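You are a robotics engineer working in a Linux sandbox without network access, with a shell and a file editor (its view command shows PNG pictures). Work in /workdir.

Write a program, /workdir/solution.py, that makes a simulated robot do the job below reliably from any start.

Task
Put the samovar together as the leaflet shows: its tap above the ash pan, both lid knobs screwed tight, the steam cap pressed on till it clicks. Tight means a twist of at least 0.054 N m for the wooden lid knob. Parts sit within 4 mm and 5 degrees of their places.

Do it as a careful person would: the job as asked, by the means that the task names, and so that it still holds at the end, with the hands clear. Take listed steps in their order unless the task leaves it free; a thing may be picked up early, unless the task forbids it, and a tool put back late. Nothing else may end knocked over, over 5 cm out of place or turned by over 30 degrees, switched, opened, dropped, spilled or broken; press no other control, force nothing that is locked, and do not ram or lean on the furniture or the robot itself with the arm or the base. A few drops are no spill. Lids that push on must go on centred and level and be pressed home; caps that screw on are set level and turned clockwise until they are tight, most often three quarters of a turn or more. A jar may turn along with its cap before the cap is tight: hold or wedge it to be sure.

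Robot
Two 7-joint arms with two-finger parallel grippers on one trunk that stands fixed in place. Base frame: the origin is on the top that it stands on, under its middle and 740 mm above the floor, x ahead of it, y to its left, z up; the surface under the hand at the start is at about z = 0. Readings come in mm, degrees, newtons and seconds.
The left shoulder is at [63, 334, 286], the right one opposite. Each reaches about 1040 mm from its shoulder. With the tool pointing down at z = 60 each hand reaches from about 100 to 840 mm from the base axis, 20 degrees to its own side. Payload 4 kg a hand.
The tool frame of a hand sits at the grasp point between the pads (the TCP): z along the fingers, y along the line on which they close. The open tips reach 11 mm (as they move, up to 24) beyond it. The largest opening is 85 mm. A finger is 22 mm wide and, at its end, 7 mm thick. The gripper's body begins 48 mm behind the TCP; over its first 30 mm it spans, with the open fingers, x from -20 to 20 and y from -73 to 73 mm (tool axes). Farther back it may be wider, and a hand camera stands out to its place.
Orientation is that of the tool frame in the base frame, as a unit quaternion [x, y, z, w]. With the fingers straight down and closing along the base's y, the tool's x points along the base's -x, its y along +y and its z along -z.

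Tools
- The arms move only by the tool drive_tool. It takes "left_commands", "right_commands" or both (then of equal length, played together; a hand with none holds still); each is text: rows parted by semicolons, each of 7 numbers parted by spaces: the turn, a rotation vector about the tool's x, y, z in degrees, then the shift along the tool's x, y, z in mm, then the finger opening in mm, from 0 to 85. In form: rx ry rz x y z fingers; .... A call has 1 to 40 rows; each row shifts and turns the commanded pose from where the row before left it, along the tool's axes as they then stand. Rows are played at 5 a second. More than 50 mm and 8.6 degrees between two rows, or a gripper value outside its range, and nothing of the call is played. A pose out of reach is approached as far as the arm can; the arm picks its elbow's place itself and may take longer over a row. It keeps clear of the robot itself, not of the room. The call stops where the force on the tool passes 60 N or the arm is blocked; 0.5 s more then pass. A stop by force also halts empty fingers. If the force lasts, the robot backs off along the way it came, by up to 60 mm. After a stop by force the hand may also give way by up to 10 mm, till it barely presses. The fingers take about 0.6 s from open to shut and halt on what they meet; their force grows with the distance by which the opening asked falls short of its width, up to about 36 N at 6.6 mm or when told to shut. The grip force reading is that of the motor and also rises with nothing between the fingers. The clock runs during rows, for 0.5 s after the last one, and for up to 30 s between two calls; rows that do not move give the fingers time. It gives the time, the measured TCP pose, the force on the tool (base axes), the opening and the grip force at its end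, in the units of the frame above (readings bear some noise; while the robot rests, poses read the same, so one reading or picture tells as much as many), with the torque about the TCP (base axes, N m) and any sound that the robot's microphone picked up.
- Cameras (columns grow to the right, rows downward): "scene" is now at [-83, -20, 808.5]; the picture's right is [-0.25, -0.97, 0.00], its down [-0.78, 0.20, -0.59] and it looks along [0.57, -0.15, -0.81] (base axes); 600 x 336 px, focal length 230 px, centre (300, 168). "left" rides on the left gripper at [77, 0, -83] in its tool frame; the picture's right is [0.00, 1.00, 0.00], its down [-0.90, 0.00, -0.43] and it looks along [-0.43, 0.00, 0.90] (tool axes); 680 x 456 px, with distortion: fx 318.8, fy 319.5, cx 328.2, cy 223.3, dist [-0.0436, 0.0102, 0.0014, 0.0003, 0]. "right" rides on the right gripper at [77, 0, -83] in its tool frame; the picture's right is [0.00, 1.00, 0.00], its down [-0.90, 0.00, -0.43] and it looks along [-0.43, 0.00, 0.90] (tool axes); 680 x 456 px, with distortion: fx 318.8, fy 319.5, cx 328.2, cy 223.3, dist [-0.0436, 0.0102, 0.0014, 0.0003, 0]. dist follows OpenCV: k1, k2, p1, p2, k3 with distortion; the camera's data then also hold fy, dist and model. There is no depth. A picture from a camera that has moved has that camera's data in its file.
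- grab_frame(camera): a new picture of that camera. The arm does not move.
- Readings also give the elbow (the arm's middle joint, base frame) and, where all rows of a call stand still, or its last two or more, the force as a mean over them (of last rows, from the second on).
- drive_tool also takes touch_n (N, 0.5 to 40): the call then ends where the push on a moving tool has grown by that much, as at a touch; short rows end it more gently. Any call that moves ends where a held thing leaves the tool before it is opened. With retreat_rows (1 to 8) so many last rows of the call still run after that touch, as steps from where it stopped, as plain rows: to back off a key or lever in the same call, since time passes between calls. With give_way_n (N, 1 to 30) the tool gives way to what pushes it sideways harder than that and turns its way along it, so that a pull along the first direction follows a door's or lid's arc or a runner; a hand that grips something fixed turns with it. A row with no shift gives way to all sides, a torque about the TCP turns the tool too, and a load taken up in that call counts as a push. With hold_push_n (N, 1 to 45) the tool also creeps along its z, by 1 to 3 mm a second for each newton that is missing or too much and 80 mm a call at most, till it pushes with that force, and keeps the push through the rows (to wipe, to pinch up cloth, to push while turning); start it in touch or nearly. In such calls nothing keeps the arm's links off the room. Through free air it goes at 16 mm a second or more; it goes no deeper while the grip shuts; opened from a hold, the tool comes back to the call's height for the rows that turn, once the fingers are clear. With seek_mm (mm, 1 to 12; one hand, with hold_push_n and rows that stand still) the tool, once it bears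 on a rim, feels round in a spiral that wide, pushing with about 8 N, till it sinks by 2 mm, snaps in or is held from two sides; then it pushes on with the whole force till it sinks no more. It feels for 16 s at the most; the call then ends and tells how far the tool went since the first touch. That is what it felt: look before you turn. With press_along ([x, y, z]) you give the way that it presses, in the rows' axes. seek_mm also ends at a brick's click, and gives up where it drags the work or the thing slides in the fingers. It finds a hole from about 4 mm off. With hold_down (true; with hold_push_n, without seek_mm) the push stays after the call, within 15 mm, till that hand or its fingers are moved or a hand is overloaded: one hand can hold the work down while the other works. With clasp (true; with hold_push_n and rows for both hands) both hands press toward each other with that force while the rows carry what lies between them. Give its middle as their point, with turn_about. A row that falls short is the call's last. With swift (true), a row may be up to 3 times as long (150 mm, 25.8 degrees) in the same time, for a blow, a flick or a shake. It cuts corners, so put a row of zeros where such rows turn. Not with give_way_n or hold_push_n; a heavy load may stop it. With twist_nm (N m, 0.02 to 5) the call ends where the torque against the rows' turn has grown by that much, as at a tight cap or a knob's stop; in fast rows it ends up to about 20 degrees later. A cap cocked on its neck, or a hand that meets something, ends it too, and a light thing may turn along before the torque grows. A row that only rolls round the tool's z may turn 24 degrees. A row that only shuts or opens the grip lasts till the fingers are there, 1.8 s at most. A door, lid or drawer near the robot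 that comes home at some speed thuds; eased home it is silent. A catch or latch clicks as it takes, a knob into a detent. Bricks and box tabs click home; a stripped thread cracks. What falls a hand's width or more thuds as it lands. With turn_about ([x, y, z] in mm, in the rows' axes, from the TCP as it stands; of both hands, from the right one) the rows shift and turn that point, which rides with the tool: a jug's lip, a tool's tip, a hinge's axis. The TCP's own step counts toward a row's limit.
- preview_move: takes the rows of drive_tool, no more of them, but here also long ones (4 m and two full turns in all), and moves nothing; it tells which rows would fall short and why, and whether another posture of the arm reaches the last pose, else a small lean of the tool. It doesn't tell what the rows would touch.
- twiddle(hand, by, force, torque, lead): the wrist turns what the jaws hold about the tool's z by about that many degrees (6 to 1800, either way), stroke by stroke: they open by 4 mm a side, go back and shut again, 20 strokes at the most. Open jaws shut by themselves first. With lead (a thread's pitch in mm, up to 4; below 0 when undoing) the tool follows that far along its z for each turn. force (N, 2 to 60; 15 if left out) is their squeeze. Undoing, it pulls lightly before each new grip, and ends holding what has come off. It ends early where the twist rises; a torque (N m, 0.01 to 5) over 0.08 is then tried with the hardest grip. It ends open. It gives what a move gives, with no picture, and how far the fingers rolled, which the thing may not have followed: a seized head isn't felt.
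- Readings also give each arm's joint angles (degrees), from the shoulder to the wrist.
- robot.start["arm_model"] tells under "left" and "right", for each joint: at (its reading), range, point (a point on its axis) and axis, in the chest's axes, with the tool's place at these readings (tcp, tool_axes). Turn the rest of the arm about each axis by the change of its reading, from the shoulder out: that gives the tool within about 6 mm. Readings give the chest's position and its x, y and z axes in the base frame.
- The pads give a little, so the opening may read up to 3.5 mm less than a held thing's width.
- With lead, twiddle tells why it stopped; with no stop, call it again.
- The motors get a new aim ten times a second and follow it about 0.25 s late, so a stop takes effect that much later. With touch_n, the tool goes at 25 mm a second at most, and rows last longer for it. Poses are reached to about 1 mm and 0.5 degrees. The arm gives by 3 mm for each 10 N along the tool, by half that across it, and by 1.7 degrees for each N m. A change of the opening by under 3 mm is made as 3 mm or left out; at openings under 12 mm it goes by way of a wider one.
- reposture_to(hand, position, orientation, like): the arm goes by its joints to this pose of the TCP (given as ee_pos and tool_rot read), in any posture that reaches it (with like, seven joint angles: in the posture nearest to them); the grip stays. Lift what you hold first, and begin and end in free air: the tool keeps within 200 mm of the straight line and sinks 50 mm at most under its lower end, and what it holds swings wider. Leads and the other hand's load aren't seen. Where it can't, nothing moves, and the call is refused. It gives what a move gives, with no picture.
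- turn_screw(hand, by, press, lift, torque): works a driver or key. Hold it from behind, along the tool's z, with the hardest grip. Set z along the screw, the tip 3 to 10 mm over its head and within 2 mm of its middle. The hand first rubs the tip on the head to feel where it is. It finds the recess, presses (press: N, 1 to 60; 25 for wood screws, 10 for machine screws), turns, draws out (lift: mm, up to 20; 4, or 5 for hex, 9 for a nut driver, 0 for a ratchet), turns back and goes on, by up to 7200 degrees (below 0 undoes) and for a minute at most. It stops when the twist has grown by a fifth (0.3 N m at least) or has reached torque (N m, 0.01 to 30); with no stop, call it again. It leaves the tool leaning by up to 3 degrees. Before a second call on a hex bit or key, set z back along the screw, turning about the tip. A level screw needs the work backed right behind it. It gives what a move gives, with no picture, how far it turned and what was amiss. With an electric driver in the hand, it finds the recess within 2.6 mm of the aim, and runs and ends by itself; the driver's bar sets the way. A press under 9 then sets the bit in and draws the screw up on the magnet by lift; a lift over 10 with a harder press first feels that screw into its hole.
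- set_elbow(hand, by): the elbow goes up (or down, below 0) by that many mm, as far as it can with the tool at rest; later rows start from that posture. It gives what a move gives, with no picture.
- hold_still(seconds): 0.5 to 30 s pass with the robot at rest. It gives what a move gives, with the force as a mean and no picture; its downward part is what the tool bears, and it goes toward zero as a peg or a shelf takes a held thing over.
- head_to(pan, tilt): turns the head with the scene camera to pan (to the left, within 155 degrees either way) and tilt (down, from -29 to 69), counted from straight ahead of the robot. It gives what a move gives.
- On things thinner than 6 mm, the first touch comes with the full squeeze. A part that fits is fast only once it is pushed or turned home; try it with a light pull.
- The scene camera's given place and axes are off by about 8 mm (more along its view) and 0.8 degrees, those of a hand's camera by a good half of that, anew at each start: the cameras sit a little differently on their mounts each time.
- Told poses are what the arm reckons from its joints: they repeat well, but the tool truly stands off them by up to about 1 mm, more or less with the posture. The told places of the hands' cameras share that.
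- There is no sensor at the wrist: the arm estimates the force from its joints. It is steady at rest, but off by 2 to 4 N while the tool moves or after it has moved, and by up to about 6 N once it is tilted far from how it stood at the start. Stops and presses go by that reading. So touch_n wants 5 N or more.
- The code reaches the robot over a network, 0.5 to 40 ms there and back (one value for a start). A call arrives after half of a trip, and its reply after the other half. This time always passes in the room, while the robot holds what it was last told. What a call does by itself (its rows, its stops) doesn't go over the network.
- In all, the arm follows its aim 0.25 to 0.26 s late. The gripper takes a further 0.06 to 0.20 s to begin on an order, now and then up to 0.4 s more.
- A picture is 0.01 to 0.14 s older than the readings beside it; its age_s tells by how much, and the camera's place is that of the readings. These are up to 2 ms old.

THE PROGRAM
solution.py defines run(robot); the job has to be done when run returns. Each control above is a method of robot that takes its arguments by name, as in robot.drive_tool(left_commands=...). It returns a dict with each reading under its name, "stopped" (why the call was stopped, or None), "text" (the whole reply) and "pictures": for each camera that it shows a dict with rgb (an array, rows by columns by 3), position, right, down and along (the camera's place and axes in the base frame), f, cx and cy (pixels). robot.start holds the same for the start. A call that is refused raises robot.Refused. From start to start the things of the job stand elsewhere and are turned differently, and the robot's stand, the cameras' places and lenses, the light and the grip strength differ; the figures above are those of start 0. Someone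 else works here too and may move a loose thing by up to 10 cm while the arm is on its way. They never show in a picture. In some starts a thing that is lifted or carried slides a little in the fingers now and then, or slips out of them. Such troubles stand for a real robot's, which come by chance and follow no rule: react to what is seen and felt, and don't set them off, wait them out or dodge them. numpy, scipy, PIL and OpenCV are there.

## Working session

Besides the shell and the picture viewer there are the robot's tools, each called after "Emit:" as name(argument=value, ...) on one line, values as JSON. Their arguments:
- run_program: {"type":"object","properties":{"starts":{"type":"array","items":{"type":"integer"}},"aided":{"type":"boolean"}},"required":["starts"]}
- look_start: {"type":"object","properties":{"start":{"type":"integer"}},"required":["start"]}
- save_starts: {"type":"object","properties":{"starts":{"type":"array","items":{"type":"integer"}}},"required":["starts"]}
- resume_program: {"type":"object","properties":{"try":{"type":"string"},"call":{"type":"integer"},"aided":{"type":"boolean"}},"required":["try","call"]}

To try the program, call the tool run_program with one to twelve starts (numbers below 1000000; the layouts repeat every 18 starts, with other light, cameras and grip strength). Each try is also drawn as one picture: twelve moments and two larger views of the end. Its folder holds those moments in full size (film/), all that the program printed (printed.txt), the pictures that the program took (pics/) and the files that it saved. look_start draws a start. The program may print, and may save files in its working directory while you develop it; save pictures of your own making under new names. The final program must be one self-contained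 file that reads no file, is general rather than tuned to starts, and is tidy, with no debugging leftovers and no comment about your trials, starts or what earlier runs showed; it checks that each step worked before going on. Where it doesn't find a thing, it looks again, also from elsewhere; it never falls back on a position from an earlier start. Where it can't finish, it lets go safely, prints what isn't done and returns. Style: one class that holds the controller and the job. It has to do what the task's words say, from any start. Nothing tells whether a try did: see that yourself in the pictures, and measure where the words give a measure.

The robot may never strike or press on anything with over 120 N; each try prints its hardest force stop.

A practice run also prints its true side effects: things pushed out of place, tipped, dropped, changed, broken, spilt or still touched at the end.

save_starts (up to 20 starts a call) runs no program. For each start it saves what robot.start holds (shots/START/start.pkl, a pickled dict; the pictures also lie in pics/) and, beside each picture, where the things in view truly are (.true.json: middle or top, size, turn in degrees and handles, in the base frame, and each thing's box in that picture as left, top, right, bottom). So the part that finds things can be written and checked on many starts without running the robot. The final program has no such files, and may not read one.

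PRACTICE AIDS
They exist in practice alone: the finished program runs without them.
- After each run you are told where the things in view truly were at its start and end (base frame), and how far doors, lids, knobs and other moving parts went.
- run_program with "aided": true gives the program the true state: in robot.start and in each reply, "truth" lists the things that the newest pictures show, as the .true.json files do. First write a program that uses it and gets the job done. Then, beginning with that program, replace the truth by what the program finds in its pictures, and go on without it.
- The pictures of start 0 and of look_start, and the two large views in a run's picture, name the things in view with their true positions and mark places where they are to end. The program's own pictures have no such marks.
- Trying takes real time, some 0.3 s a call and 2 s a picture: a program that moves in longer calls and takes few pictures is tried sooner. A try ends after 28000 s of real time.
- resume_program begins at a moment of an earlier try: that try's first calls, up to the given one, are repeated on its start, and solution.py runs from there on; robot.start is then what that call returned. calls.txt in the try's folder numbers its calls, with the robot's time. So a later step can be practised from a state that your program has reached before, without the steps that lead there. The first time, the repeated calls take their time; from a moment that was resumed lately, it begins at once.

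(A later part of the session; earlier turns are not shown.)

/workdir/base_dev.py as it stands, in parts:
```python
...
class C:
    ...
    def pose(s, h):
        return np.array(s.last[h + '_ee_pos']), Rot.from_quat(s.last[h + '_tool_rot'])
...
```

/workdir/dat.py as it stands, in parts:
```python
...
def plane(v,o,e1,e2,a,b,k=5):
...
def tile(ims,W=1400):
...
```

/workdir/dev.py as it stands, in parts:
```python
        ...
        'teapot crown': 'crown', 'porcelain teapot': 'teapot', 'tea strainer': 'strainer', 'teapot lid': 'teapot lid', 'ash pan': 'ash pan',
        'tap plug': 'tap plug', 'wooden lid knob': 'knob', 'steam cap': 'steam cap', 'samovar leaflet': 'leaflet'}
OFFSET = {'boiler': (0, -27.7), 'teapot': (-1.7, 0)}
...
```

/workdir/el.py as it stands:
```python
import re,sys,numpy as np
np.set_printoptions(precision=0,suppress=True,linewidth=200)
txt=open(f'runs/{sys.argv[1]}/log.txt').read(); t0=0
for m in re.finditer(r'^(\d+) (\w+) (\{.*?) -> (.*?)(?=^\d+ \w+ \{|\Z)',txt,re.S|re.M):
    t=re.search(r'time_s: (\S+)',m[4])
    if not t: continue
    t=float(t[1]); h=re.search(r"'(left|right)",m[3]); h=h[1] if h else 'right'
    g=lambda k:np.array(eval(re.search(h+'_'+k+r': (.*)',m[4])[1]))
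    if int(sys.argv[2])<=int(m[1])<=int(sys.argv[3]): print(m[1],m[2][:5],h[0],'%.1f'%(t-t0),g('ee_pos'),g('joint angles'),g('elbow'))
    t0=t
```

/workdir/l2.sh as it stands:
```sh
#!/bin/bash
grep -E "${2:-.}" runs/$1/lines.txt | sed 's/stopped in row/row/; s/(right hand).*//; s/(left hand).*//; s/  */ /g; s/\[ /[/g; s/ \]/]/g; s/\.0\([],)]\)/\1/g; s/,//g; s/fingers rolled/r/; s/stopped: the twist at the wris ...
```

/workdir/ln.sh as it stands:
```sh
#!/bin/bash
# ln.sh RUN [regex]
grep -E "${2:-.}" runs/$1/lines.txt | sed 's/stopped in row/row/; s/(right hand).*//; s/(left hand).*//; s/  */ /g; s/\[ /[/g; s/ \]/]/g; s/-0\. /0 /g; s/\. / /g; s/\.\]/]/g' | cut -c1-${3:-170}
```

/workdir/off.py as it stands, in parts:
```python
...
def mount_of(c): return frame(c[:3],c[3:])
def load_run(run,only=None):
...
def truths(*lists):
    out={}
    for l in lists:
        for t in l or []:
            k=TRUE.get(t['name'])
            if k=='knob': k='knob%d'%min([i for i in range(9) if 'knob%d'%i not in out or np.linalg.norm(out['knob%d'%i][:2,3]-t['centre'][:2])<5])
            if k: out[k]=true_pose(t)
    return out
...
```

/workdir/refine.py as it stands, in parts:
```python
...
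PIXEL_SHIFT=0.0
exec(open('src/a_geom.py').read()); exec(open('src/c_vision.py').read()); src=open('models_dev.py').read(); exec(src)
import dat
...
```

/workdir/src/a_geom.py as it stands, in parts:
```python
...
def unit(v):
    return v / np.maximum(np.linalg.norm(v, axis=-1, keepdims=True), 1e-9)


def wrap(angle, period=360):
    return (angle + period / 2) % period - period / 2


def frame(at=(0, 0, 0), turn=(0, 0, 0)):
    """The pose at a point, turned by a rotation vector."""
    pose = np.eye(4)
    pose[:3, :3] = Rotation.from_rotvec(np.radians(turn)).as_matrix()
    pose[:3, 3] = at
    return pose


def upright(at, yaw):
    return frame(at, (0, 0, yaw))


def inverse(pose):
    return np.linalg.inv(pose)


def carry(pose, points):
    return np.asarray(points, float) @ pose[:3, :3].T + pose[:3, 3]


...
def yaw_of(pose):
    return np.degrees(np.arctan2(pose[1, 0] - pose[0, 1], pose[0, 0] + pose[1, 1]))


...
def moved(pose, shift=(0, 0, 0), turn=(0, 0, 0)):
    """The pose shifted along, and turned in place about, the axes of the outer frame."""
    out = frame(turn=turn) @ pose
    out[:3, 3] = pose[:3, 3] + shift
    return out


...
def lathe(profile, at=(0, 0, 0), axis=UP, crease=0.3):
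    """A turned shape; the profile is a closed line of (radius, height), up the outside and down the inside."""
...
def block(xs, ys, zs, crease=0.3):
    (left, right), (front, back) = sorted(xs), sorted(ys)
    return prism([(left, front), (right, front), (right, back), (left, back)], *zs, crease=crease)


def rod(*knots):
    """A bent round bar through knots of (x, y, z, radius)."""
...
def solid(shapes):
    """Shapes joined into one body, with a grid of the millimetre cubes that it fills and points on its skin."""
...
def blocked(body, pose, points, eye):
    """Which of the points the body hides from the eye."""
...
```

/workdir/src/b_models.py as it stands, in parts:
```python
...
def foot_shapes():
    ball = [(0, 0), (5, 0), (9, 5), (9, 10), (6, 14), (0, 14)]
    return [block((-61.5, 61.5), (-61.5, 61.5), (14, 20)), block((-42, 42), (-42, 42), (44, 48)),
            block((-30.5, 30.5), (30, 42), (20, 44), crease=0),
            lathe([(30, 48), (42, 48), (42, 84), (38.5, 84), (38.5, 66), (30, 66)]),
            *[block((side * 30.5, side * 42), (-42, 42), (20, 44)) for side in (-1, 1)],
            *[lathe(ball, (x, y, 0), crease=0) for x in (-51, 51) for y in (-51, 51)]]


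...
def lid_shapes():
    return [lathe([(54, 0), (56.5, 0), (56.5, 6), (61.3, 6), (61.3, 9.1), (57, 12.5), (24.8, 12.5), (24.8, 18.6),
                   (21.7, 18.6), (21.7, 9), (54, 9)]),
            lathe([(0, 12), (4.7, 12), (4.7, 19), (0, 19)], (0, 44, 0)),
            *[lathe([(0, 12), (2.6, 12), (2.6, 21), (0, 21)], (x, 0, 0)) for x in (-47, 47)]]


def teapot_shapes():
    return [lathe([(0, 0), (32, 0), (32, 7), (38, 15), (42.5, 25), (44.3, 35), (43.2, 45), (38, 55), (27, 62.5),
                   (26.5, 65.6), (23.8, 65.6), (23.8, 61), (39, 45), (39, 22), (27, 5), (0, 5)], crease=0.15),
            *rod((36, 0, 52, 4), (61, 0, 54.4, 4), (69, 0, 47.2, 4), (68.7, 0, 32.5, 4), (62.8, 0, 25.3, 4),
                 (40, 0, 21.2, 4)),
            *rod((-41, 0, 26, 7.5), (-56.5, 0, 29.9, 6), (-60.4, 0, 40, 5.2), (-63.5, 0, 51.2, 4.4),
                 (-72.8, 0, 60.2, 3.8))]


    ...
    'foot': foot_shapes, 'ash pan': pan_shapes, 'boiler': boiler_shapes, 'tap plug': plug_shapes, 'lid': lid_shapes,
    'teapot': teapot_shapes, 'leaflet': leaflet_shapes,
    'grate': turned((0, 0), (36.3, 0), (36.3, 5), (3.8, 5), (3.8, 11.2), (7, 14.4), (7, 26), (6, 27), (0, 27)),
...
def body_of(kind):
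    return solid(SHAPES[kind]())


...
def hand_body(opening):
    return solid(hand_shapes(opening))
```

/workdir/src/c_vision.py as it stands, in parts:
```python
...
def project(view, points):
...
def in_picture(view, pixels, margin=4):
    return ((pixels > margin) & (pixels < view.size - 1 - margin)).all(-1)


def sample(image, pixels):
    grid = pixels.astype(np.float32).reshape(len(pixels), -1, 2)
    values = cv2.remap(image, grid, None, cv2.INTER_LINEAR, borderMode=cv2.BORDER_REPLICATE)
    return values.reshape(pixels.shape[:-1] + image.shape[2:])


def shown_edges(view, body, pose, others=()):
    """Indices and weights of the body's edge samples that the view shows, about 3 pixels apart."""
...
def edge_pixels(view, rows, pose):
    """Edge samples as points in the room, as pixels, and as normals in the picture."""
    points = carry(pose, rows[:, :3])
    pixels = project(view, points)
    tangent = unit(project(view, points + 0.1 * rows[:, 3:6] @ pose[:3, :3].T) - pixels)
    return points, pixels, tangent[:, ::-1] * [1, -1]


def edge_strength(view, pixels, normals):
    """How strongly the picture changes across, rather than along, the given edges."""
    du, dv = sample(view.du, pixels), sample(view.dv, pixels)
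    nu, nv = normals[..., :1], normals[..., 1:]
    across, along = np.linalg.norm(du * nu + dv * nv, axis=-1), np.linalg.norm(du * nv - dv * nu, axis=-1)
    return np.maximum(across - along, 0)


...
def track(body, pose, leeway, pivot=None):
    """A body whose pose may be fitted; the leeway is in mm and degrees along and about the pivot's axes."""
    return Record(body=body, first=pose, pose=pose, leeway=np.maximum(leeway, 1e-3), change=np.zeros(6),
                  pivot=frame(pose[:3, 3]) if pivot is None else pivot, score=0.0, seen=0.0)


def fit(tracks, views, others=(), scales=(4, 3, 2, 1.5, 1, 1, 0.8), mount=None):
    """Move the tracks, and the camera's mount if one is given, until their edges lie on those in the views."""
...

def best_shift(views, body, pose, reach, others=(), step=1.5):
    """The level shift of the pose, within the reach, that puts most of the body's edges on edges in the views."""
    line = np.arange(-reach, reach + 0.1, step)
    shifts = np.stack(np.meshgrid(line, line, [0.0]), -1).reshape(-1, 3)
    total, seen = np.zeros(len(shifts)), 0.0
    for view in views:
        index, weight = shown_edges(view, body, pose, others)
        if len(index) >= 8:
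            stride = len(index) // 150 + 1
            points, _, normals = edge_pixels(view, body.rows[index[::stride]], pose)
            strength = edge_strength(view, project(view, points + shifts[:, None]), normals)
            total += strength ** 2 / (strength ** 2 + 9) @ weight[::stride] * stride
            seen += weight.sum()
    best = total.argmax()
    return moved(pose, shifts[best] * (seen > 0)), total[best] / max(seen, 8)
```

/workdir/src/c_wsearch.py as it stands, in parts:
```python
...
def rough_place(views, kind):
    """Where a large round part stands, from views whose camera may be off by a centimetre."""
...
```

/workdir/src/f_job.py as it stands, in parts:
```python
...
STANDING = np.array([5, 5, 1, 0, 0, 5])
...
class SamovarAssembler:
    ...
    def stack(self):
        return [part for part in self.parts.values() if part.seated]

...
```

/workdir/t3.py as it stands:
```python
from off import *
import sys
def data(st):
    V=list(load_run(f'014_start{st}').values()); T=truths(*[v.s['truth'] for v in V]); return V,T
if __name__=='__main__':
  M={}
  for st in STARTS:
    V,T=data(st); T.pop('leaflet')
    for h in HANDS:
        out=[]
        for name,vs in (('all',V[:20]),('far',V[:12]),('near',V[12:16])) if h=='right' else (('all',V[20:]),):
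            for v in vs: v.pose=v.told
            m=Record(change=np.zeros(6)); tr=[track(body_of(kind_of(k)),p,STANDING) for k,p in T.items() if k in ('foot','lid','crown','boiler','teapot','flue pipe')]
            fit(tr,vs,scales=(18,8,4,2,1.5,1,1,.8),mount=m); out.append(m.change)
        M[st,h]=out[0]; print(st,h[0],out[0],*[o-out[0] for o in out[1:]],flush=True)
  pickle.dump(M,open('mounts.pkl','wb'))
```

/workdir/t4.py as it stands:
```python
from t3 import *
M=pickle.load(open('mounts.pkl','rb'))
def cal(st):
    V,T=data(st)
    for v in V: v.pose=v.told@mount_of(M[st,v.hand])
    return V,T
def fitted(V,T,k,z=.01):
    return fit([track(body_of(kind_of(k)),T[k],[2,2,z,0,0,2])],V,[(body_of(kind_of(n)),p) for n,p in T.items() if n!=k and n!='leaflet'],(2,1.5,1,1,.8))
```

View /workdir/pics/a.png

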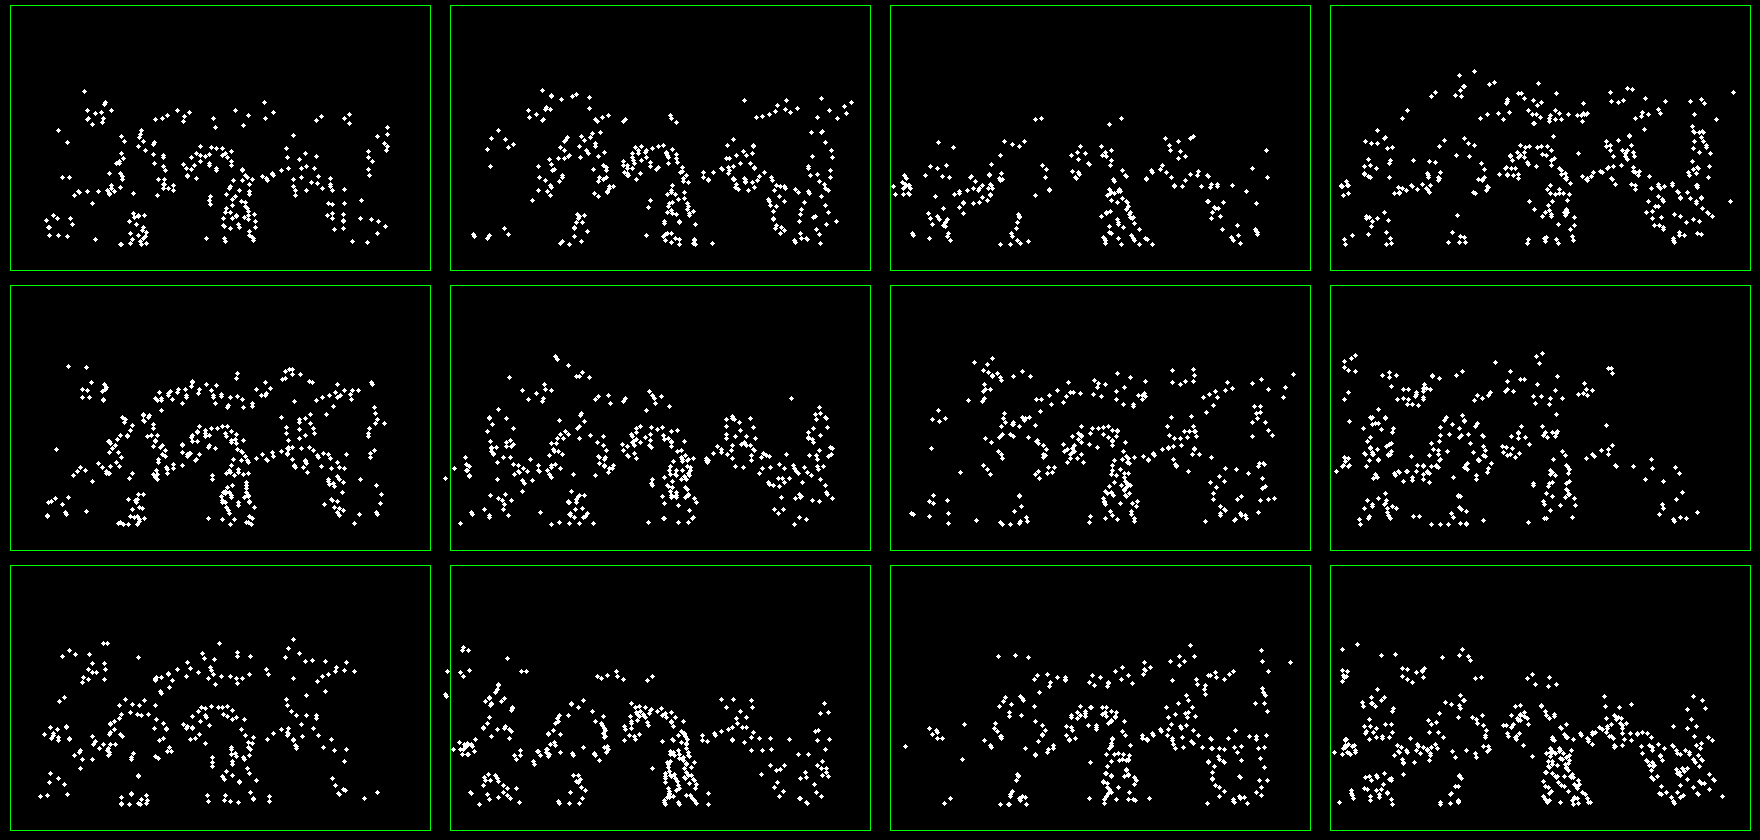

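```bash
cd /workdir
./ln.sh 011_start8 '.' 130 | head -90
```

```text
27 mount right [1.64, 2.91, -2.95, -0.23, 0.07, -0.29] [0.58, 0.71, 0.73, 0.63, 0.56, 0.63, 0.68, 0.85, 0.84, 0.81, 0.69, 0.58, 0.
40 mount left [-0.2, -2.18, 4.52, -0.13, -0.08, -0.4] [0.58, 0.71, 0.76, 0.57, 0.25, 0.7, 0.88, 0.84, 0.84, 0.69, 0.63, 0.54, 0.84
47 base foot 0.59/971 [-0.4 -0.3 -0.8 0 0 0.2] err [0 -0.9 -2.3] 0.3 tilt 0
53 take ash pan 0.71/419 [0 0.1 0.2 0 0 -0] err [0.7 -0.3 -0.3] -0.3 tilt 0
57 grip 16.1 ash pan 0.70/65 [-0.2 0.2 -0.1 0 -0.1 0.1] err [0.5 -0.4 -0.1] -0.4 tilt 0
57 load 16.1 ash pan 0.72/64 [0.3 0 -0.5 -0.1 0.1 0.1] err [1 -0.4 0.2] -0.4 tilt 0
62 load 16.1 ash pan 0.60/66 [0.6 -0.1 -0.6 0.1 -0.4 0.3] err [0.6 -0.5 1.3] -0.0 tilt 0
64 insert ash pan short [1.8 0.1 1.9] F [-0.4, -1.1, -1.7] None
71 seated ash pan 0.63/185 [0.4 0.3 -0.3 0.2 0.2 0.4] err [1.2 -0.3 -0.5] 0.7 tilt 0
71 base foot 0.56/957 [0.1 0.3 0.4 0 0 -0] err [0.1 -0.6 -1.9] 0.3 tilt 0
77 take grate 0.59/314 [0.1 -0.2 0.5 0 0 0.1] err [-0.1 -0.9 -0.2] 0.1 tilt 0
81 grip 13.9 grate 0.45/134 [-0.5 0 0 0 0 -0] err [0.1 -1.3 -0.2] 0.2 tilt 0
81 load 13.9 grate 0.45/136 [0 0 -0.2 0.1 0.2 -0] err [0 -1.2 0] 0.2 tilt 0
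86 load 13.9 grate 0.51/133 [0.1 0 -0.2 -0.1 0.2 -0] err [0.7 -0.6 0.1] 0.2 tilt 0
88 insert grate short [-0.4 0 0.9] F [-0.5, -0.9, 0.7] row 19 
95 seated grate 0.41/232 [-0.4 0.1 0.3 -0.2 -0.3 -0] err [0.3 -0.5 -0.2] 0.2 tilt 0
95 base foot 0.58/812 [0.1 -0.6 -0.1 0 0 -0.1] err [0.2 -1.3 -2] 0.2 tilt 0
101 take boiler 0.65/1215 [-0.2 -0.2 -0.3 0 0 0.3] err [0.5 -0.5 0] 0.3 tilt 0
105 grip 4.0 boiler 0.55/436 [0.3 1.2 0 0.2 0.3 -0.5] err [0.7 -0.8 0.4] 0.8 tilt 0
105 load 4.0 boiler 0.58/439 [0.1 0.2 -0.4 -0.2 0 -0.1] err [0.1 -0.9 0.6] 0.9 tilt 0
110 load 4.0 boiler 0.49/446 [0.2 0.2 -0.7 -0.4 -0.1 0.2] err [0.6 -0.8 2.5] 0.8 tilt 1
112 insert boiler short [-1 0.6 1.2] F [-2.2, -0.9, -4.5] row 12 
119 seated boiler 0.12/1222 [-0.1 0.1 0.2 0 0.3 -0.2] err [94 106.5 135.9] -5.1 tilt 66
119 base boiler 0.12/1212 [0 -0.1 0.1 -0.1 0.1 -0] err [94.1 106.4 136] -5.1 tilt 66
126 take tap plug 0.67/144 [0 0 -0.1 0 0 0.1] err [0.3 -1 -0] -0.1 tilt 0
130 grip 27.6 tap plug 0.52/86 [0 -0.1 0 0.3 0 -0.1] err [0.3 -0.6 0] -0.0 tilt 0
130 load 27.6 tap plug 0.54/87 [-0.5 0 0.3 0.1 1.1 -0] err [0.8 -0.5 -0.2] 0.0 tilt 0
135 load 27.6 tap plug 0.54/87 [0.4 0 -0.6 0 0.6 0.1] err [1.6 -0.8 0.3] -0.1 tilt 0
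137 insert tap plug short [-0.5 0.1 -4.9] F [-1.5, 0.8, 0.5] None
145 seated tap plug 0.16/114 [-0.4 0.1 -0.2 -0.1 0 1] err [-22.6 -49.3 102.7] -131.0 tilt 100
145 base boiler 0.10/910 [-0.2 0.1 0.1 0 0.1 0.2] err [95.3 111.1 136.1] -5.0 tilt 66
152 take flue pipe 0.71/397 [-0.2 0.1 0.2 0 0 0.1] err [0.2 -1.2 0.5] 0.8 tilt 0
156 grip 41.9 flue pipe 0.65/199 [0.2 0.1 0 0.1 -0.2 -0.1] err [0.4 0.1 0.5] 0.9 tilt 0
156 load 41.9 flue pipe 0.67/202 [-0.2 0 0.5 0 0 0] err [0.4 0.3 0.1] 0.9 tilt 0
162 load 41.9 flue pipe 0.68/199 [-0.3 0.1 1 0 0.2 0] err [-0.1 -0.4 0.2] 1.1 tilt 0
164 insert flue pipe short [0.5 0.7 -2.9] F [-0.1, -0.5, 1.4] None
171 seated flue pipe 0.27/386 [0.5 0.1 -0.4 -0.1 0 0] err [-0.6 -3.5 21.5] 0.2 tilt 0
171 base boiler 0.11/957 [-0.5 -0.1 -0.3 0.1 0.4 0.6] err [99.3 110.9 135.8] -4.4 tilt 66
178 take lid 0.67/825 [0.2 0.1 0.4 0 0 0.1] err [0.6 -0.4 0.2] 0.1 tilt 0
182 grip 49.9 lid 0.68/405 [0.3 0.2 -0.1 0 -0.1 -0.3] err [0.5 -0.1 0.3] 0.5 tilt 0
182 load 49.9 lid 0.68/407 [0.1 0 -0.1 0 0 -0] err [0.5 0 0.3] 0.5 tilt 0
189 load 49.9 lid 0.62/410 [0 0 -0.5 0.1 -0.2 0] err [-0.1 -0.9 0.5] 0.2 tilt 0
191 insert lid short [-0.1 0 -3.8] F [-1.0, -0.7, -0.4] None
198 seated lid 0.09/440 [-0.6 0.1 -0.5 -0.4 0 0.4] err [0.2 -2.6 108.5] -0.4 tilt 0
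198 base lid 0.08/486 [0.2 -0.4 0.3 -0.3 -0.2 0.7] err [-4.1 -7.5 108.8] 0.3 tilt 0
204 take steam cap 0.75/64 [0.4 0 0.7 0 0 0.4] err [0.7 -0.5 0.5] 0.9 tilt 0
208 grip 14.9 steam cap 0.60/14 [-0.7 0.2 0 0 0 -0] err [1.2 -1 0.5] -9.1 tilt 0
208 load 14.9 steam cap 0.61/14 [-0.2 0 0 0 0.1 -0] err [1.3 -1.1 0.5] -9.1 tilt 0
214 load 14.9 steam cap 0.80/14 [0.4 0.1 -1.1 -0.2 0.7 -0] err [0.3 -0.4 1.5] -8.6 tilt 0
215 down t 433.2 [-0.1 0.5 -1] yaw 0 F [-1.3, -0.1, 1.0] Tz 0.11 w 14.9 
216 press 12 t 436.3 [-0.2 0.5 -13.3] yaw 0 F [-0.1, 0.2, 0.2] Tz 0.15 w 14.9 
217 press 20 t 437.2 [-0.2 0.5 -13.1] yaw 0 F [-0.2, 0.2, 0.3] Tz 0.14 w 14.9 
218 press 30 t 438.1 [-0.2 0.5 -13.2] yaw 0 F [-0.2, 0.2, 0.2] Tz 0.14 w 14.9 
219 press 40 t 439.1 [-0.2 0.5 -13.2] yaw 0 F [-0.1, 0.3, 0.1] Tz 0.14 w 14.9 
226 seated steam cap 0.00/0 [0 0 0 0 0 0] err [-2.6 26.6 103.1] -50.6 tilt 126
226 base flue pipe 0.22/251 [0.9 -0.6 0.1 0 -0.3 -0.1] err [1.2 -1.1 21.6] -0.9 tilt 0
234 take crown 0.64/644 [0 0.1 0.4 0 0 0.1] err [0.5 -0.7 0.2] 0.4 tilt 0
238 grip 76.9 crown 0.59/330 [-0.4 0.3 0 -0.1 0 0] err [-0.1 -0.5 0.2] 0.4 tilt 0
238 load 76.9 crown 0.59/328 [0 0 0 0 0 -0] err [-0.1 -0.4 0.2] 0.4 tilt 0
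244 load 76.9 crown 0.60/329 [0 0.1 0.2 0 -0.4 -0] err [-0.1 0.4 0.1] 0.3 tilt 0
246 insert crown short [-0.1 0.3 -4.7] F [-0.4, -0.7, -0.1] None
253 seated crown 0.25/514 [-0.3 0 0.1 0.2 0.2 -0] err [0.9 2.3 16.8] 0.3 tilt 0
253 base crown 0.25/519 [-0.1 0.1 0.1 0.1 0.1 -0] err [0.8 2.4 17] 0.3 tilt 0
259 take teapot 0.54/773 [0.2 0.3 1 0 0 0.1] err [2.2 -0.3 1] 0.1 tilt 0
263 grip 8.1 teapot 0.32/382 [-0.2 0.1 -0.2 0 0.2 -0.1] err [2.3 -0.3 1.4] 0.2 tilt 0
263 load 8.1 teapot 0.36/386 [0.2 0 -1.2 0.1 -0.8 0] err [1.7 -0.2 1.7] 0.1 tilt 0
268 load 8.1 teapot 0.24/383 [0.5 0.1 0.4 -0.1 0.5 0.3] err [1.8 -6.2 49.9] 0.1 tilt 20
270 insert teapot short [-0.1 0.4 -2.4] F [-2.0, 0.8, 2.9] None
277 seated teapot 0.30/784 [-0.4 0 -0.8 0.7 0.6 -0.1] err [1 -3.6 23.8] 0.3 tilt 11
277 base teapot 0.37/758 [-0.2 0.6 -0.8 0.7 0.3 -0.2] err [0.9 -4.5 23.1] 0.0 tilt 11
283 take strainer 0.49/284 [-0.1 -0.5 1 0 0 -0.1] err [0.4 -0.7 0.3] 0.3 tilt 0
287 grip 53.9 strainer 0.40/129 [-0.1 0.3 -0.1 0.1 0 0.1] err [0.4 -1 0.3] 0.2 tilt 0
287 load 53.9 strainer 0.41/130 [0.3 0 -0.6 0.1 0.1 0] err [0.6 -0.8 1] 0.2 tilt 0
292 load 53.9 strainer 0.57/124 [0.5 -0.1 -0.4 0.4 -0.3 0] err [0.1 -1.1 0.5] -0.1 tilt 0
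294 insert strainer short [-0.5 -1.3 -3.1] F [-1.2, -0.4, -0.6] None
301 seated strainer 0.43/219 [-0.1 -0.5 -2 0.4 0.8 -0.1] err [1.6 -4.2 11.8] 0.7 tilt 11
301 base strainer 0.46/204 [-0.3 0.7 -1.2 1.1 0.3 -0] err [1.3 -3.5 10.6] 0.7 tilt 11
308 take teapot lid 0.84/211 [0 0 -0.1 0 0 0.1] err [0.4 -0.3 -0.1] 0.1 tilt 0
312 grip 13.9 teapot lid 0.71/84 [-0.1 0.5 0 0 0 -0] err [-0.1 -0.2 -0.1] 0.1 tilt 0
312 load 13.9 teapot lid 0.71/86 [0 0 -0.3 0 0.2 -0] err [-0.1 -0.4 0.2] 0.1 tilt 0
317 load 13.9 teapot lid 0.59/84 [0 -0.1 0 0.2 -0.4 0] err [1.1 -1.1 0.1] 0.2 tilt 0
319 insert teapot lid short [0 -0.3 -3.9] F [-2.4, -1.2, 2.1] None
326 seated teapot lid 0.71/95 [-0.2 -0.8 0 0.7 0.2 -0] err [0.1 -1.6 4] 0.2 tilt 11
326 wall {'drive_tool': 968, 'reposture_to': 1090, 'grab_frame': 119} cpu 28 at 13:10:45
```

```bash
cd /workdir && python el.py 011_start8 30 110 | cut -c1-110; tail -5 runs/011_start8/calls.txt | cut -c1-150
```

```text
30 drive l 0.7 [ 509. -186.  176.] [49. 62. -0. 28.  0. 90. 86.] [307.  55. 486.]
32 repos l 5.5 [ 495. -186.  177.] [50. 59.  2. 34. -2. 87. -4.] [295.  55. 501.]
33 drive l 0.7 [ 495. -186.  177.] [50. 59.  2. 34. -2. 87. -4.] [295.  55. 501.]
35 repos l 4.9 [ 519. -176.  175.] [ 42.  62.   2.  31. -17.  89. -85.] [340.  89. 486.]
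36 drive l 0.7 [ 519. -176.  175.] [ 42.  62.   2.  31. -17.  89. -85.] [340.  89. 486.]
38 repos l 13.2 [ 484. -176.  175.] [ 37.  47. -29.  68.  28.  57. 157.] [309. 152. 575.]
39 drive l 0.7 [ 484. -176.  175.] [ 37.  47. -29.  68.  28.  57. 157.] [309. 152. 575.]
41 repos l 8.7 [300. 540. 380.] [-34.   0.   8.  93.   0.  87.  42.] [ 60. 336. 707.]
42 repos r 6.1 [ 502. -194.  177.] [ 15.  29.   1.  93.  -6.  60. -61.] [ 262. -283.  652.]
43 drive r 0.7 [ 502. -194.  177.] [ 15.  29.   1.  93.  -6.  60. -61.] [ 261. -283.  652.]
45 repos r 5.4 [ 502. -191.  177.] [18. 31. -1. 90.  4. 63. 29.] [ 267. -268.  647.]
46 drive r 0.7 [ 502. -191.  177.] [18. 31. -1. 90.  4. 63. 29.] [ 267. -268.  647.]
48 repos r 4.7 [ 610. -353.  128.] [  0.  41.   0.  81.   5.  57. 102.] [ 336. -334.  603.]
49 drive r 0.7 [ 610. -353.  128.] [  0.  41.   0.  81.   5.  57. 102.] [ 336. -334.  603.]
51 repos r 5.8 [ 656. -342.   77.] [ 0. 69.  2. 33.  0. 98.  6.] [ 454. -334.  434.]
52 drive r 0.7 [ 656. -342.   77.] [ 0. 69.  2. 33.  0. 98.  6.] [ 454. -334.  434.]
54 drive r 1.6 [ 656. -341.   61.] [ 0. 70.  2. 34.  0. 96.  6.] [ 456. -334.  428.]
55 drive r 1.7 [ 656. -342.   38.] [ 0. 72.  2. 35. -0. 93.  6.] [ 459. -334.  418.]
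56 drive r 1.0 [ 656. -341.   38.] [ 0. 72.  2. 35. -0. 93.  6.] [ 459. -334.  418.]
58 drive r 2.3 [ 656. -341.   93.] [  0.  68.   2.  32.   0. 100.   6.] [ 451. -334.  441.]
59 repos r 2.2 [ 641. -171.  123.] [ 14.  70.   0.  24.  -2. 106.  -5.] [ 443. -238.  433.]
60 drive r 2.4 [ 642. -170.   65.] [14. 72.  0. 29. -2. 99. -5.] [ 449. -236.  415.]
61 drive r 1.4 [ 642. -170.   50.] [14. 73.  0. 30. -2. 98. -5.] [ 451. -235.  409.]
63 drive r 0.9 [ 639. -170.   49.] [14. 72.  0. 31. -2. 96. -5.] [ 449. -235.  414.]
64 drive r 8.5 [ 570. -182.   50.] [15. 60. -0. 60. -2. 80. -5.] [ 413. -243.  497.]
65 drive r 1.0 [ 570. -182.   50.] [15. 60. -0. 60. -2. 80. -5.] [ 413. -243.  497.]
66 drive r 2.3 [ 570. -182.  121.] [15. 55. -0. 57. -2. 88. -5.] [ 394. -248.  528.]
67 drive r 1.3 [ 570. -182.  121.] [15. 55. -0. 57. -2. 88. -5.] [ 394. -248.  528.]
69 repos r 5.8 [ 523. -182.  139.] [  16.   33.    2.   95.   -8.   52. -100.] [ 282. -274.  639.]
70 drive r 0.7 [ 523. -182.  139.] [  16.   33.    2.   95.   -8.   52. -100.] [ 282. -273.  639.]
72 repos r 8.4 [ 610. -455.  128.] [-12.  46.  -0.  70.   3.  68.  35.] [ 358. -396.  576.]
73 drive r 0.7 [ 610. -454.  128.] [-12.  46.  -0.  70.   3.  68.  35.] [ 358. -396.  576.]
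75 repos r 6.1 [ 617. -450.   79.] [-13.  48.  -1.  77.   1.  55. 137.] [ 364. -404.  567.]
76 drive r 0.7 [ 617. -450.   79.] [-13.  48.  -1.  77.   1.  55. 137.] [ 364. -404.  568.]
78 drive r 1.6 [ 617. -450.   65.] [-13.  49.  -1.  77.   1.  54. 137.] [ 369. -406.  561.]
79 drive r 1.7 [ 618. -450.   43.] [-13.  51.  -1.  78.   1.  51. 137.] [ 378. -408.  550.]
80 drive r 1.1 [ 618. -450.   43.] [-13.  51.  -1.  78.   1.  51. 137.] [ 378. -408.  550.]
82 drive r 2.3 [ 618. -450.   98.] [-12.  47.  -0.  76.   0.  58. 137.] [ 357. -401.  575.]
83 repos r 2.3 [ 501. -192.  188.] [ 16.  28.  -2.  93.   0.  59. 142.] [ 248. -282.  659.]
84 repos r 1.2 [ 502. -192.  127.] [ 15.  32.  -2.  98.   1.  50. 141.] [ 279. -276.  641.]
85 drive r 1.2 [ 502. -192.  122.] [ 15.  33.  -2.  98.   1.  49. 141.] [ 282. -275.  639.]
87 drive r 0.9 [ 502. -192.  120.] [ 15.  33.  -2.  99.   1.  49. 141.] [ 283. -275.  638.]
88 drive r 4.3 [ 501. -192.   97.] [ 15.  35.  -3. 100.   2.  45. 141.] [ 296. -272.  629.]
89 drive r 1.5 [ 501. -192.   97.] [ 15.  35.  -3. 100.   2.  45. 141.] [ 296. -272.  629.]
90 drive r 1.7 [ 502. -192.  138.] [ 15.  32.  -3.  97.   2.  51. 141.] [ 274. -280.  645.]
91 drive r 1.3 [ 501. -192.  138.] [ 15.  32.  -3.  98.   2.  51. 141.] [ 274. -280.  645.]
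93 repos r 6.1 [ 497. -199.  183.] [19. 29.  0. 92.  3. 63. 39.] [ 257. -269.  653.]
94 drive r 0.8 [ 497. -199.  183.] [19. 29.  0. 92.  3. 63. 39.] [ 257. -269.  653.]
96 repos r 3.1 [ 438. -438.  260.] [-14.  17.   1.  95.   2.  72.  29.] [ 180. -364.  688.]
97 drive r 0.8 [ 438. -438.  260.] [-14.  17.   1.  95.   3.  72.  29.] [ 180. -364.  688.]
99 repos r 5.8 [ 370. -446.  178.] [-18.  18.   0. 112.   3.  58. -69.] [ 182. -374.  686.]
100 drive r 0.8 [ 370. -446.  178.] [-18.  18.   0. 112.   3.  58. -69.] [ 182. -374.  686.]
102 drive r 1.6 [ 370. -446.  163.] [-18.  20.   0. 113.   4.  55. -69.] [ 193. -377.  682.]
103 drive r 2.0 [ 370. -446.  135.] [-17.  22.   1. 116.   4.  50. -69.] [ 211. -383.  675.]
104 drive r 1.1 [ 370. -446.  135.] [-17.  22.   1. 116.   4.  50. -69.] [ 212. -383.  675.]
106 drive r 2.6 [ 369. -447.  190.] [-17.  17.   1. 111.   4.  60. -69.] [ 174. -371.  689.]
107 repos r 2.7 [ 445. -201.  297.] [ 17.  20.   0.  84.  -2.  84. -98.] [ 200. -292.  681.]
108 repos r 1.3 [ 445. -202.  237.] [ 17.  23.   0.  92.  -2.  74. -98.] [ 217. -286.  674.]
109 drive r 1.8 [ 445. -202.  214.] [ 17.  24.   0.  94.  -2.  70. -98.] [ 226. -283.  670.]
322 623.0 s drive_tool
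323 623.0 s grab_frame
324 629.0 s reposture_to
325 629.7 s drive_tool
326 629.8 s grab_frame
```

```bash
cd /workdir && ./l2.sh 011_start0 'twiddle|down' 330 | head -8; echo; ./l2.sh 013_start0 'twiddle|down|left' 250 | sed -n '4,9p;18,26p'; grep -n twiddle runs/013_start0/log.txt | head -2 | cut -c1-200; python el.py 013_start0 1 400 | grep -A3 -m2 twidd
```

```text
43 down t 98.7 [0.5 -0.3 4.7] yaw -0 F [-0.2 -0.7 0.3] Tz 0.07 w 20.0 row 13 
44 twiddle t 133.4 [-0.9 0.7 3.8] yaw 180 F [-0.3 -0.8 0.1] Tz -0.06 w 30.5 r: 540.0 strokes: 4
46 twiddle t 177.6 [-0.6 2. 3.2] yaw 180 F [-1 0.3 -0.7] Tz 0.02 w 29.2 r: 540.0 strokes: 4
48 twiddle t 227.7 [0. 2.2 2.5] yaw -52 F [0.7 -0.9 -0.8] Tz -0.18 w 29.2 r: 461.0 strokes: 5 TIGHT
72 down t 272.1 [-0.1 -0. -1.6] yaw -0 F [0 0.4 -0.2] Tz 0.09 w 20.0 
149 down t 373.0 [0. 0.1 -1.6] yaw -0 F [-1.5 0.3 -0.6] Tz 0.15 w 14.9 
160 wall {'drive_tool': 475 'reposture_to': 426 'grab_frame': 53 'twiddle': 722} cpu 11 at 13:01:28

77 grip left knob t 117.9 [649.9 -13.1 40.1] yaw 270 F [0 -0.2 0.6] w 20.8 36.4 ([650 -13 21] 8 90 0) 
86 down t 130.9 [480.8 -205.2 238.4] yaw 283 F [0.2 -0.8 1.2] w 20.8 35.5 ([481 -205 219] 206 103 0) row 16 
88 twiddle 0.07 t 137.8 [481.1 -205.3 238.2] yaw 193 F [0.3 0 -0.2] w 31.6 0.0 ([482 -205 219] 206 13 0) r: 90.0 strokes: 2
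91 twiddle 0.07 t 148.6 [480.8 -204.9 238.] yaw 193 F [-0.3 -0.4 0.1] w 31.6 0.2 ([481 -205 219] 206 -77 0) r: 90.0 strokes: 2
94 twiddle 0.07 t 159.1 [480.5 -205.1 237.9] yaw 193 F [-0.3 1.2 -0.1] w 31.6 0.0 ([481 -205 219] 206 -167 0) r: 90.0 strokes: 2
97 twiddle 0.07 t 169.8 [480.5 -205. 237.3] yaw 193 F [-1.5 0.6 -0.4] w 31.6 0.2 ([481 -205 219] 206 103 0) r: 90.0 strokes: 2
124 twiddle 0.07 t 266.6 [481.1 -205.3 235.3] yaw 193 F [0 0.4 0.3] w 31.6 0.1 ([483 -208 217] 204 15 0) r: 90.0 strokes: 2
127 twiddle 0.07 t 277.3 [482.1 -204.9 235.5] yaw 193 F [0.1 0.2 0.7] w 31.6 0.0 ([479 -206 217] 204 -75 0) r: 90.0 strokes: 2
130 twiddle 0.07 t 288.1 [480.8 -205. 235.1] yaw 193 F [0.2 1.2 -0.7] w 31.6 0.0 ([481 -205 216] 203 -164 0) r: 90.0 strokes: 2
133 twiddle 0.07 t 305.1 [480.2 -205. 234.7] yaw 194 F [0.1 0.7 0.1] w 31.6 0.1 ([481 -205 216] 203 106 0) r: 63.0 strokes: 3 TIGHT
136 twiddle 0.07 t 319.7 [479.9 -203.4 236.8] yaw 274 F [0 -0.8 0.4] w 31.3 0.0 ([481 -204 216] 203 104 0) r: 2.0 strokes: 2 TIGHT
139 twiddle 0.07 t 332.2 [480.3 -205.4 236.] yaw 276 F [0.6 0.2 0.2] w 31.3 0.1 ([480 -203 216] 203 102 0) r: 2.0 strokes: 2 TIGHT
142 twiddle 0.10 t 344.6 [479.8 -205. 235.] yaw 278 F [-0.9 0 -0.3] w 31.6 0.0 ([480 -202 216] 203 101 0) r: 2.0 strokes: 2 TIGHT
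145 twiddle 0.13 t 356.7 [480. -205. 235.8] yaw 278 F [-0.1 -0.5 0.9] w 31.6 0.1 ([480 -202 216] 203 100 0) r: 2.0 strokes: 2 TIGHT
148 twiddle 0.17 t 368.9 [479.2 -204.9 235.6] yaw 277 F [0.1 -0.4 -0.7] w 31.6 0.0 ([479 -201 216] 203 100 0) r: 2.0 strokes: 2 TIGHT
1233:87 twiddle {'hand': 'right', 'by': 90, 'force': 15, 'torque': 0.075, 'lead': 1.0} -> time_s: 137.8
1279:90 twiddle {'hand': 'right', 'by': 90, 'force': 15, 'torque': 0.075, 'lead': 1.0} -> time_s: 148.6
87 twidd r 6.9 [ 481. -205.  238.] [22. 21.  9. 94. -4. 65.  0.] [ 203. -277.  678.]
89 drive r 3.4 [ 481. -205.  238.] [  9.  22. -11.  93.   5.  65.  82.] [ 214. -312.  677.]
90 twidd r 7.4 [ 481. -205.  238.] [19. 21.  3. 93. -1. 65. -3.] [ 206. -287.  678.]
92 drive r 3.4 [ 481. -205.  238.] [  4.  22. -17.  93.   7.  66.  80.] [ 218. -323.  676.]
93 twidd r 7.1 [ 480. -205.  238.] [16. 21. -1. 93.  1. 65. -4.] [ 208. -293.  678.]
95 drive r 3.3 [ 481. -205.  237.] [  2.  22. -20.  94.   8.  65.  79.] [ 218. -331.  676.]
```

```bash
cd /workdir && grep -h -i "heard" runs/01[13]_start*/log.txt | sort | uniq -c | sort -rn | head -8 | cut -c1-200; cat > t8.py <<'E'
from t4 import *
what=sys.argv[1]
D=[]
for st in (0,5,6,10,16,21,35,41):
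    V,T=cal(st); P=T[what]
    V=sorted(V,key=lambda v:np.linalg.norm((v.pose-P)[:3,3]))[:7]; D.append((V,P))
if what=='teapot':
  for st in (6,8,5):
    R=load_run(f'011_start{st}'); V=[]
    for v in R.values():
        t=truths(v.s['truth']).get('teapot')
        if t is not None and t[2,3]<9 and np.linalg.norm((v.pose-t)[:3,3])<290 and not v.s['held']: v.pose=v.told@mount_of(M[st,v.hand]); V.append(v); P=t
    print(st,len(V))
    if V: D.append((V[:4],P))
def foot(p):
    ball = [(0, 0), (5, 0), (9, 5), (9, 10), (6, 14), (0, 14)]
    a,z0,z1,b,z2,z3,r,z4,r1,z5,r2=p
    return [block((-a,a), (-a,a), (z0, z1)), block((-b,b), (-b,b), (z2,z3)), block((-30.5, 30.5), (30, b), (z1,z2), crease=0),
            lathe([(r2, z3), (r, z3), (r, z4), (r1, z4), (r1, z5), (r2, z5)]),
            *[block((side * 30.5, side * b), (-b,b), (z1,z2)) for side in (-1, 1)],
            *[lathe(ball, (x, y, 0), crease=0) for x in (-51, 51) for y in (-51, 51)]]
def teapot(p):
    r1,r2,r3,r4,r5,r6,r7,r8,z8,r9,hx,hz,sx,sz=p
    return [lathe([(0, 0), (32, 0), (32, 7), (r1, 15), (r2, 25), (r3, 35), (r4, 45), (r5, 55), (r6, 62.5),
                   (r8, z8), (r9, z8), (r9, 61), (39, 45), (39, 22), (27, 5), (0, 5)], crease=0.15),
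            *rod((36, 0, 52+hz, 4), (61+hx, 0, 54.4+hz, 4), (69+hx, 0, 47.2+hz, 4), (68.7+hx, 0, 32.5+hz, 4), (62.8+hx, 0, 25.3+hz, 4), (40, 0, 21.2+hz, 4)),
            *rod((-41, 0, 26+sz, 7.5), (-56.5+sx, 0, 29.9+sz, 6), (-60.4+sx, 0, 40+sz, 5.2), (-63.5+sx, 0, 51.2+sz, 4.4), (-72.8+sx, 0, 60.2+sz, 3.8))]
f,p={'foot':(foot,[61.5,14,20,42,44,48,42,84,38.5,66,30]),'teapot':(teapot,[38,42.5,44.3,43.2,38,27,0,26.5,65.6,23.8,0,0,0,0])}[what]
def refit(p,z=.01):
    b=solid(f(p)); F=[fit([track(b,P,[2,2,z,0,0,2])],V,(),(1.5,1,1,.8)) for V,P in D]; return F
def sc(p,F):
    b=solid(f(p)); return np.mean([fit([track(b,t.pose,[0]*6)],V,(),(1,)).score for (V,P),t in zip(D,F)])
print('z',[round(t.change[2],1) for t in refit(p,3)])
for rnd,stp in enumerate((1,.5,.3)):
    F=refit(p); best=sc(p,F); print(rnd,best,p,flush=True)
    for i in range(len(p)):
        for sg in (-1,1):
            n=0
            while n<5:
                q=list(p); q[i]=round(q[i]+sg*stp,2); s=sc(q,F)
                if s>best+.0015: best,p=s,q; n+=1
                else: break
            if n: break
print(best,p); F=refit(p,3); print('z',[round(t.change[2],1) for t in F], np.mean([t.change for t in F],0))
E
(timeout 560 python t8.py foot > /tmp/a.txt 2>&1 & timeout 560 python t8.py teapot > /tmp/b.txt 2>&1; wait); cat /tmp/a.txt /tmp/b.txt | sed 's/np.float64//g'
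```

```text
      2 heard: snap
      1 heard: pop
z [(-1.9), (-1.7), (-1.6), (-1.9), (-1.6), (-1.9), (-1.8), (-1.7)]
0 0.5830089072574614 [61.5, 14, 20, 42, 44, 48, 42, 84, 38.5, 66, 30]
1 0.6282449494463831 [60.5, 14, 21, 42, 44, 48, 41, 84, 38.5, 62, 30]
2 0.6303240476316343 [60.5, 14, 21, 42, 44, 48, 41, 83.5, 38.5, 62, 30]
0.642292533472772 [60.8, 14, 20.4, 42, 44, 48, 41.6, 83.5, 38.2, 62, 30]
z [(-0.6), (-0.3), (-0.4), (-0.8), (-0.5), (-0.6), (-0.6), (-0.4)] [ 0.08 -0.18 -0.53 -0.    0.   -0.07]
6 15
8 10
5 10
z [(0.0), (1.1), (-0.3), (1.5), (1.0), (1.6), (1.0), (1.6), (0.6), (-0.3), (-1.0)]
0 0.614055745289742 [38, 42.5, 44.3, 43.2, 38, 27, 0, 26.5, 65.6, 23.8, 0, 0, 0, 0]
1 0.6443888688290724 [38, 42.5, 44.3, 43.2, 38, 28, 0, 26.5, 65.6, 23.8, 0, 0, 0, 0]
2 0.6526379056587684 [38, 42.5, 44.3, 43.2, 38, 28, 0, 26.5, 65.6, 24.3, 0, 0, 0, 0]
0.6546023740041108 [38, 42.5, 44.3, 43.5, 38, 28, 0, 26.5, 65.6, 24.3, 0, 0, 0, 0]
z [(-0.7), (0.6), (-0.3), (0.7), (0.4), (1.1), (0.5), (1.0), (0.7), (-0.1), (-0.4)] [ 1.47 -0.23  0.32 -0.    0.   -0.13]
```

```bash
cd /workdir && python - <<'E'
import re
def sub(f,a,b):
    s=open(f).read(); assert a in s,(f,a); open(f,'w').write(s.replace(a,b,1))
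m='src/b_models.py'
sub(m,"block((-61.5, 61.5), (-61.5, 61.5), (14, 20))","block((-61, 61), (-61, 61), (14, 20))")
sub(m,"lathe([(30, 48), (42, 48), (42, 84), (38.5, 84), (38.5, 66), (30, 66)])","lathe([(30, 48), (41.5, 48), (41.5, 83.6), (38.2, 83.6), (38.2, 62), (30, 62)])")
sub(m,"(43.2, 45), (38, 55), (27, 62.5),\n                   (26.5, 65.6), (23.8, 65.6), (23.8, 61)","(43.5, 45), (38, 55), (28, 62.5),\n                   (26.5, 65.6), (24.3, 65.6), (24.3, 61)")
s=open(m).read()
s=re.sub(r"def leaflet_shapes\(\):.*?\n\n\n","",s,flags=re.S)
s=s.replace("'teapot': teapot_shapes, 'leaflet': leaflet_shapes,","'teapot': teapot_shapes, 'lid marks': lambda: lid_shapes()[1:],")
open(m,'w').write(s)
v='src/c_vision.py'
s=open(v).read()
s=s[:s.index('def best_shift')]+'''def likeliest(views, body, pose, spans, others=(), pivot=None):
    """The pose that puts most of the body's edges on edges in the views; spans give (reach, step) for each freedom."""
    lines = [step * np.arange(-(reach // step), reach // step + 1) for reach, step in
             (spans.get(freedom, (0, 1)) for freedom in ('x', 'y', 'z', 'roll', 'pitch', 'yaw'))]
    changes = np.stack(np.meshgrid(*lines), -1).reshape(-1, 6)
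    moves, pivot = np.tile(np.eye(4), (len(changes), 1, 1)), frame(pose[:3, 3]) if pivot is None else pivot
    moves[:, :3, 3], moves[:, :3, :3] = changes[:, :3], Rotation.from_rotvec(changes[:, 3:], degrees=True).as_matrix()
    poses, total = pivot @ moves @ inverse(pivot) @ pose, -1e-6 * np.abs(changes).sum(1)
    for view in views:
        index, weight = shown_edges(view, body, pose, others)
        if len(index) >= 8:
            stride = len(index) // 150 + 1
            strength = edge_strength(view, *edge_pixels(view, body.rows[index[::stride]], poses)[1:])
            total += strength ** 2 / (strength ** 2 + 9) @ weight[::stride] * stride
    return poses[total.argmax()]


def recess_contrast(view, foot):
    """How much darker the middle of the foot's front wall looks than its ends; None if the view does not show it."""
    patches = carry(foot, np.stack(np.meshgrid([-1.5, 0, 1.5], [-42], [35, 37.5, 40]), -1).reshape(-1, 3)
                    + np.array([-36, -20, 0, 20, 36])[:, None, None] * [1, 0, 0])
    eye, pixels = view.pose[:3, 3], project(view, patches)
    if (unit(patches[2, 4] - eye) @ foot[:3, 1] < 0.35 or not in_picture(view, pixels).all()
            or any(blocked(*screen, patches[:, 4], eye).any() for screen in view.screens)):
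        return None
    light = np.log(sample(view.lab, pixels)[..., 0].mean(1) + 5)
    return min(light[0] - light[1:3].mean(), light[4] - light[2:4].mean())
'''
s=s.replace('''    points = carry(pose, rows[:, :3])
    pixels = project(view, points)
    tangent = unit(project(view, points + 0.1 * rows[:, 3:6] @ pose[:3, :3].T) - pixels)
    return points, pixels, tangent[:, ::-1] * [1, -1]''','''    turn = np.swapaxes(pose[..., :3, :3], -1, -2)
    points = rows[:, :3] @ turn + pose[..., None, :3, 3]
    pixels = project(view, points)
    tangent = unit(project(view, points + 0.1 * rows[:, 3:6] @ turn) - pixels)
    return points, pixels, tangent[..., ::-1] * [1, -1]''')
open(v,'w').write(s)
E
sed -i "s/'samovar leaflet': 'leaflet'}/'samovar leaflet': 'leaflet'}/" dev.py
cat > t9.py <<'E'
from t4 import *
for st in STARTS:
    V,T=cal(st); W=V[:12]+V[20:24]; b=body_of('lid'); out=[]
    P=fit([track(b,moved(T['lid'],turn=(0,0,77)),STANDING*[1,1,1,1,1,0])],W,(),(2,1.5,1,1)).pose
    for vs in (W,V[8:12],V[8:9],V[9:10],V[10:11],V[11:12]):
        Q=likeliest(vs,body_of('lid marks'),P,dict(yaw=(180,1.5))); out.append(round(wrap(yaw_of(Q)-yaw_of(T['lid']))))
    F=fit([track(body_of('foot'),T['foot'],STANDING*[1,1,.1,1,1,1])],V[:16],(),(2,1.5,1,1)).pose
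    print(st,out,' | '.join(' '.join('%.2f'%c for v in V if (c:=recess_contrast(v,F@upright((0,0,0),90*q))) is not None) for q in range(4)))
for st in (0,2,5,6,8):
    V=list(load_run(f'011_start{st}').values())[:16]; T=truths(*[v.s['truth'] for v in V[:12]])
    for v in V: v.pose=v.told@mount_of(M[st,v.hand])
    print(st,' | '.join(' '.join('%.2f'%c for v in V if (c:=recess_contrast(v,T['foot']@upright((0,0,0),90*q))) is not None) for q in range(4)))
t=time.time(); hand_body(33); print(time.time()-t)
E
python t9.py
```

```text
0 [1, 1, -1, 1, 1, -1]  | -0.11 -0.02 -0.11 | -0.17 -0.03 -0.01 -0.04 0.01 | 0.04 -0.01 0.02
2 [0, 0, 0, 2, -180, -1]  | -0.02 -0.06 0.08 -0.03 -0.07 -0.05 | -0.00 0.07 -0.06 | 0.03 -0.02 -0.03
5 [-1, -1, -1, 77, 0, -4] 0.22 0.55 | -0.10 -0.11 |  | -0.05 -0.02 -0.01
6 [1, 1, -1, 179, -179, -1]  | 0.13 -0.04 -0.02 -0.02 -0.09 -0.16 | -0.03 -0.13 0.05 | -0.35 -0.33
8 [0, 0, 0, -1, 0, -1]  | -0.12 -0.00 -0.05 -0.08 -0.23 -0.07 | -0.04 -0.03 | -0.04 -0.06 0.03
10 [1, 1, 1, -1, 2, 1]  | -0.04 -0.03 -0.07 -0.07 -0.12 -0.01 | -0.03 0.00 0.03 | -0.07 0.01
11 [1, 1, 1, -1, 1, 1]  | 0.04 -0.07 -0.04 -0.15 -0.06 -0.16 | -0.11 0.02 0.04 | -0.01 -0.13 0.03
16 [1, 1, 1, 1, 1, 1]  | -0.01 -0.02 0.11 -0.05 -0.09 -0.13 | -0.09 0.07 -0.04 0.01 -0.12 | 0.03 -0.02
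21 [1, 1, 1, 2, 1, 1]  | -0.17 -0.08 -0.14 -0.10 -0.26 -0.11 | 0.05 -0.01 0.01 | -0.01
23 [-1, 0, 179, -1, 179, 89] 0.12 0.50 | -0.12 -0.10 |  | -0.01 -0.01 -0.04
35 [1, 1, 1, 1, 1, -1]  | -0.02 -0.08 -0.06 | -0.02 -0.18 -0.01 -0.15 -0.01 -0.03 0.05 | -0.13 -0.00 0.00
41 [-1, -1, -1, 77, -1, -1] 0.55 0.36 0.57 | -0.11 -0.05 |  | 0.02 -0.01 -0.02 -0.06
0  | -0.00 -0.05 |  | -0.01 0.14
2 0.28 | -0.24 -0.02 |  | -0.00
5 0.49 0.69 0.75 | -0.02 0.06 -0.35 -0.26 | 0.04 -0.03 | -0.11 -0.41
6 0.11 0.35 0.51 | -0.00 -0.10 |  | -0.30
8  | -0.02 -0.20 |  | -0.04
0.11035943031311035
```

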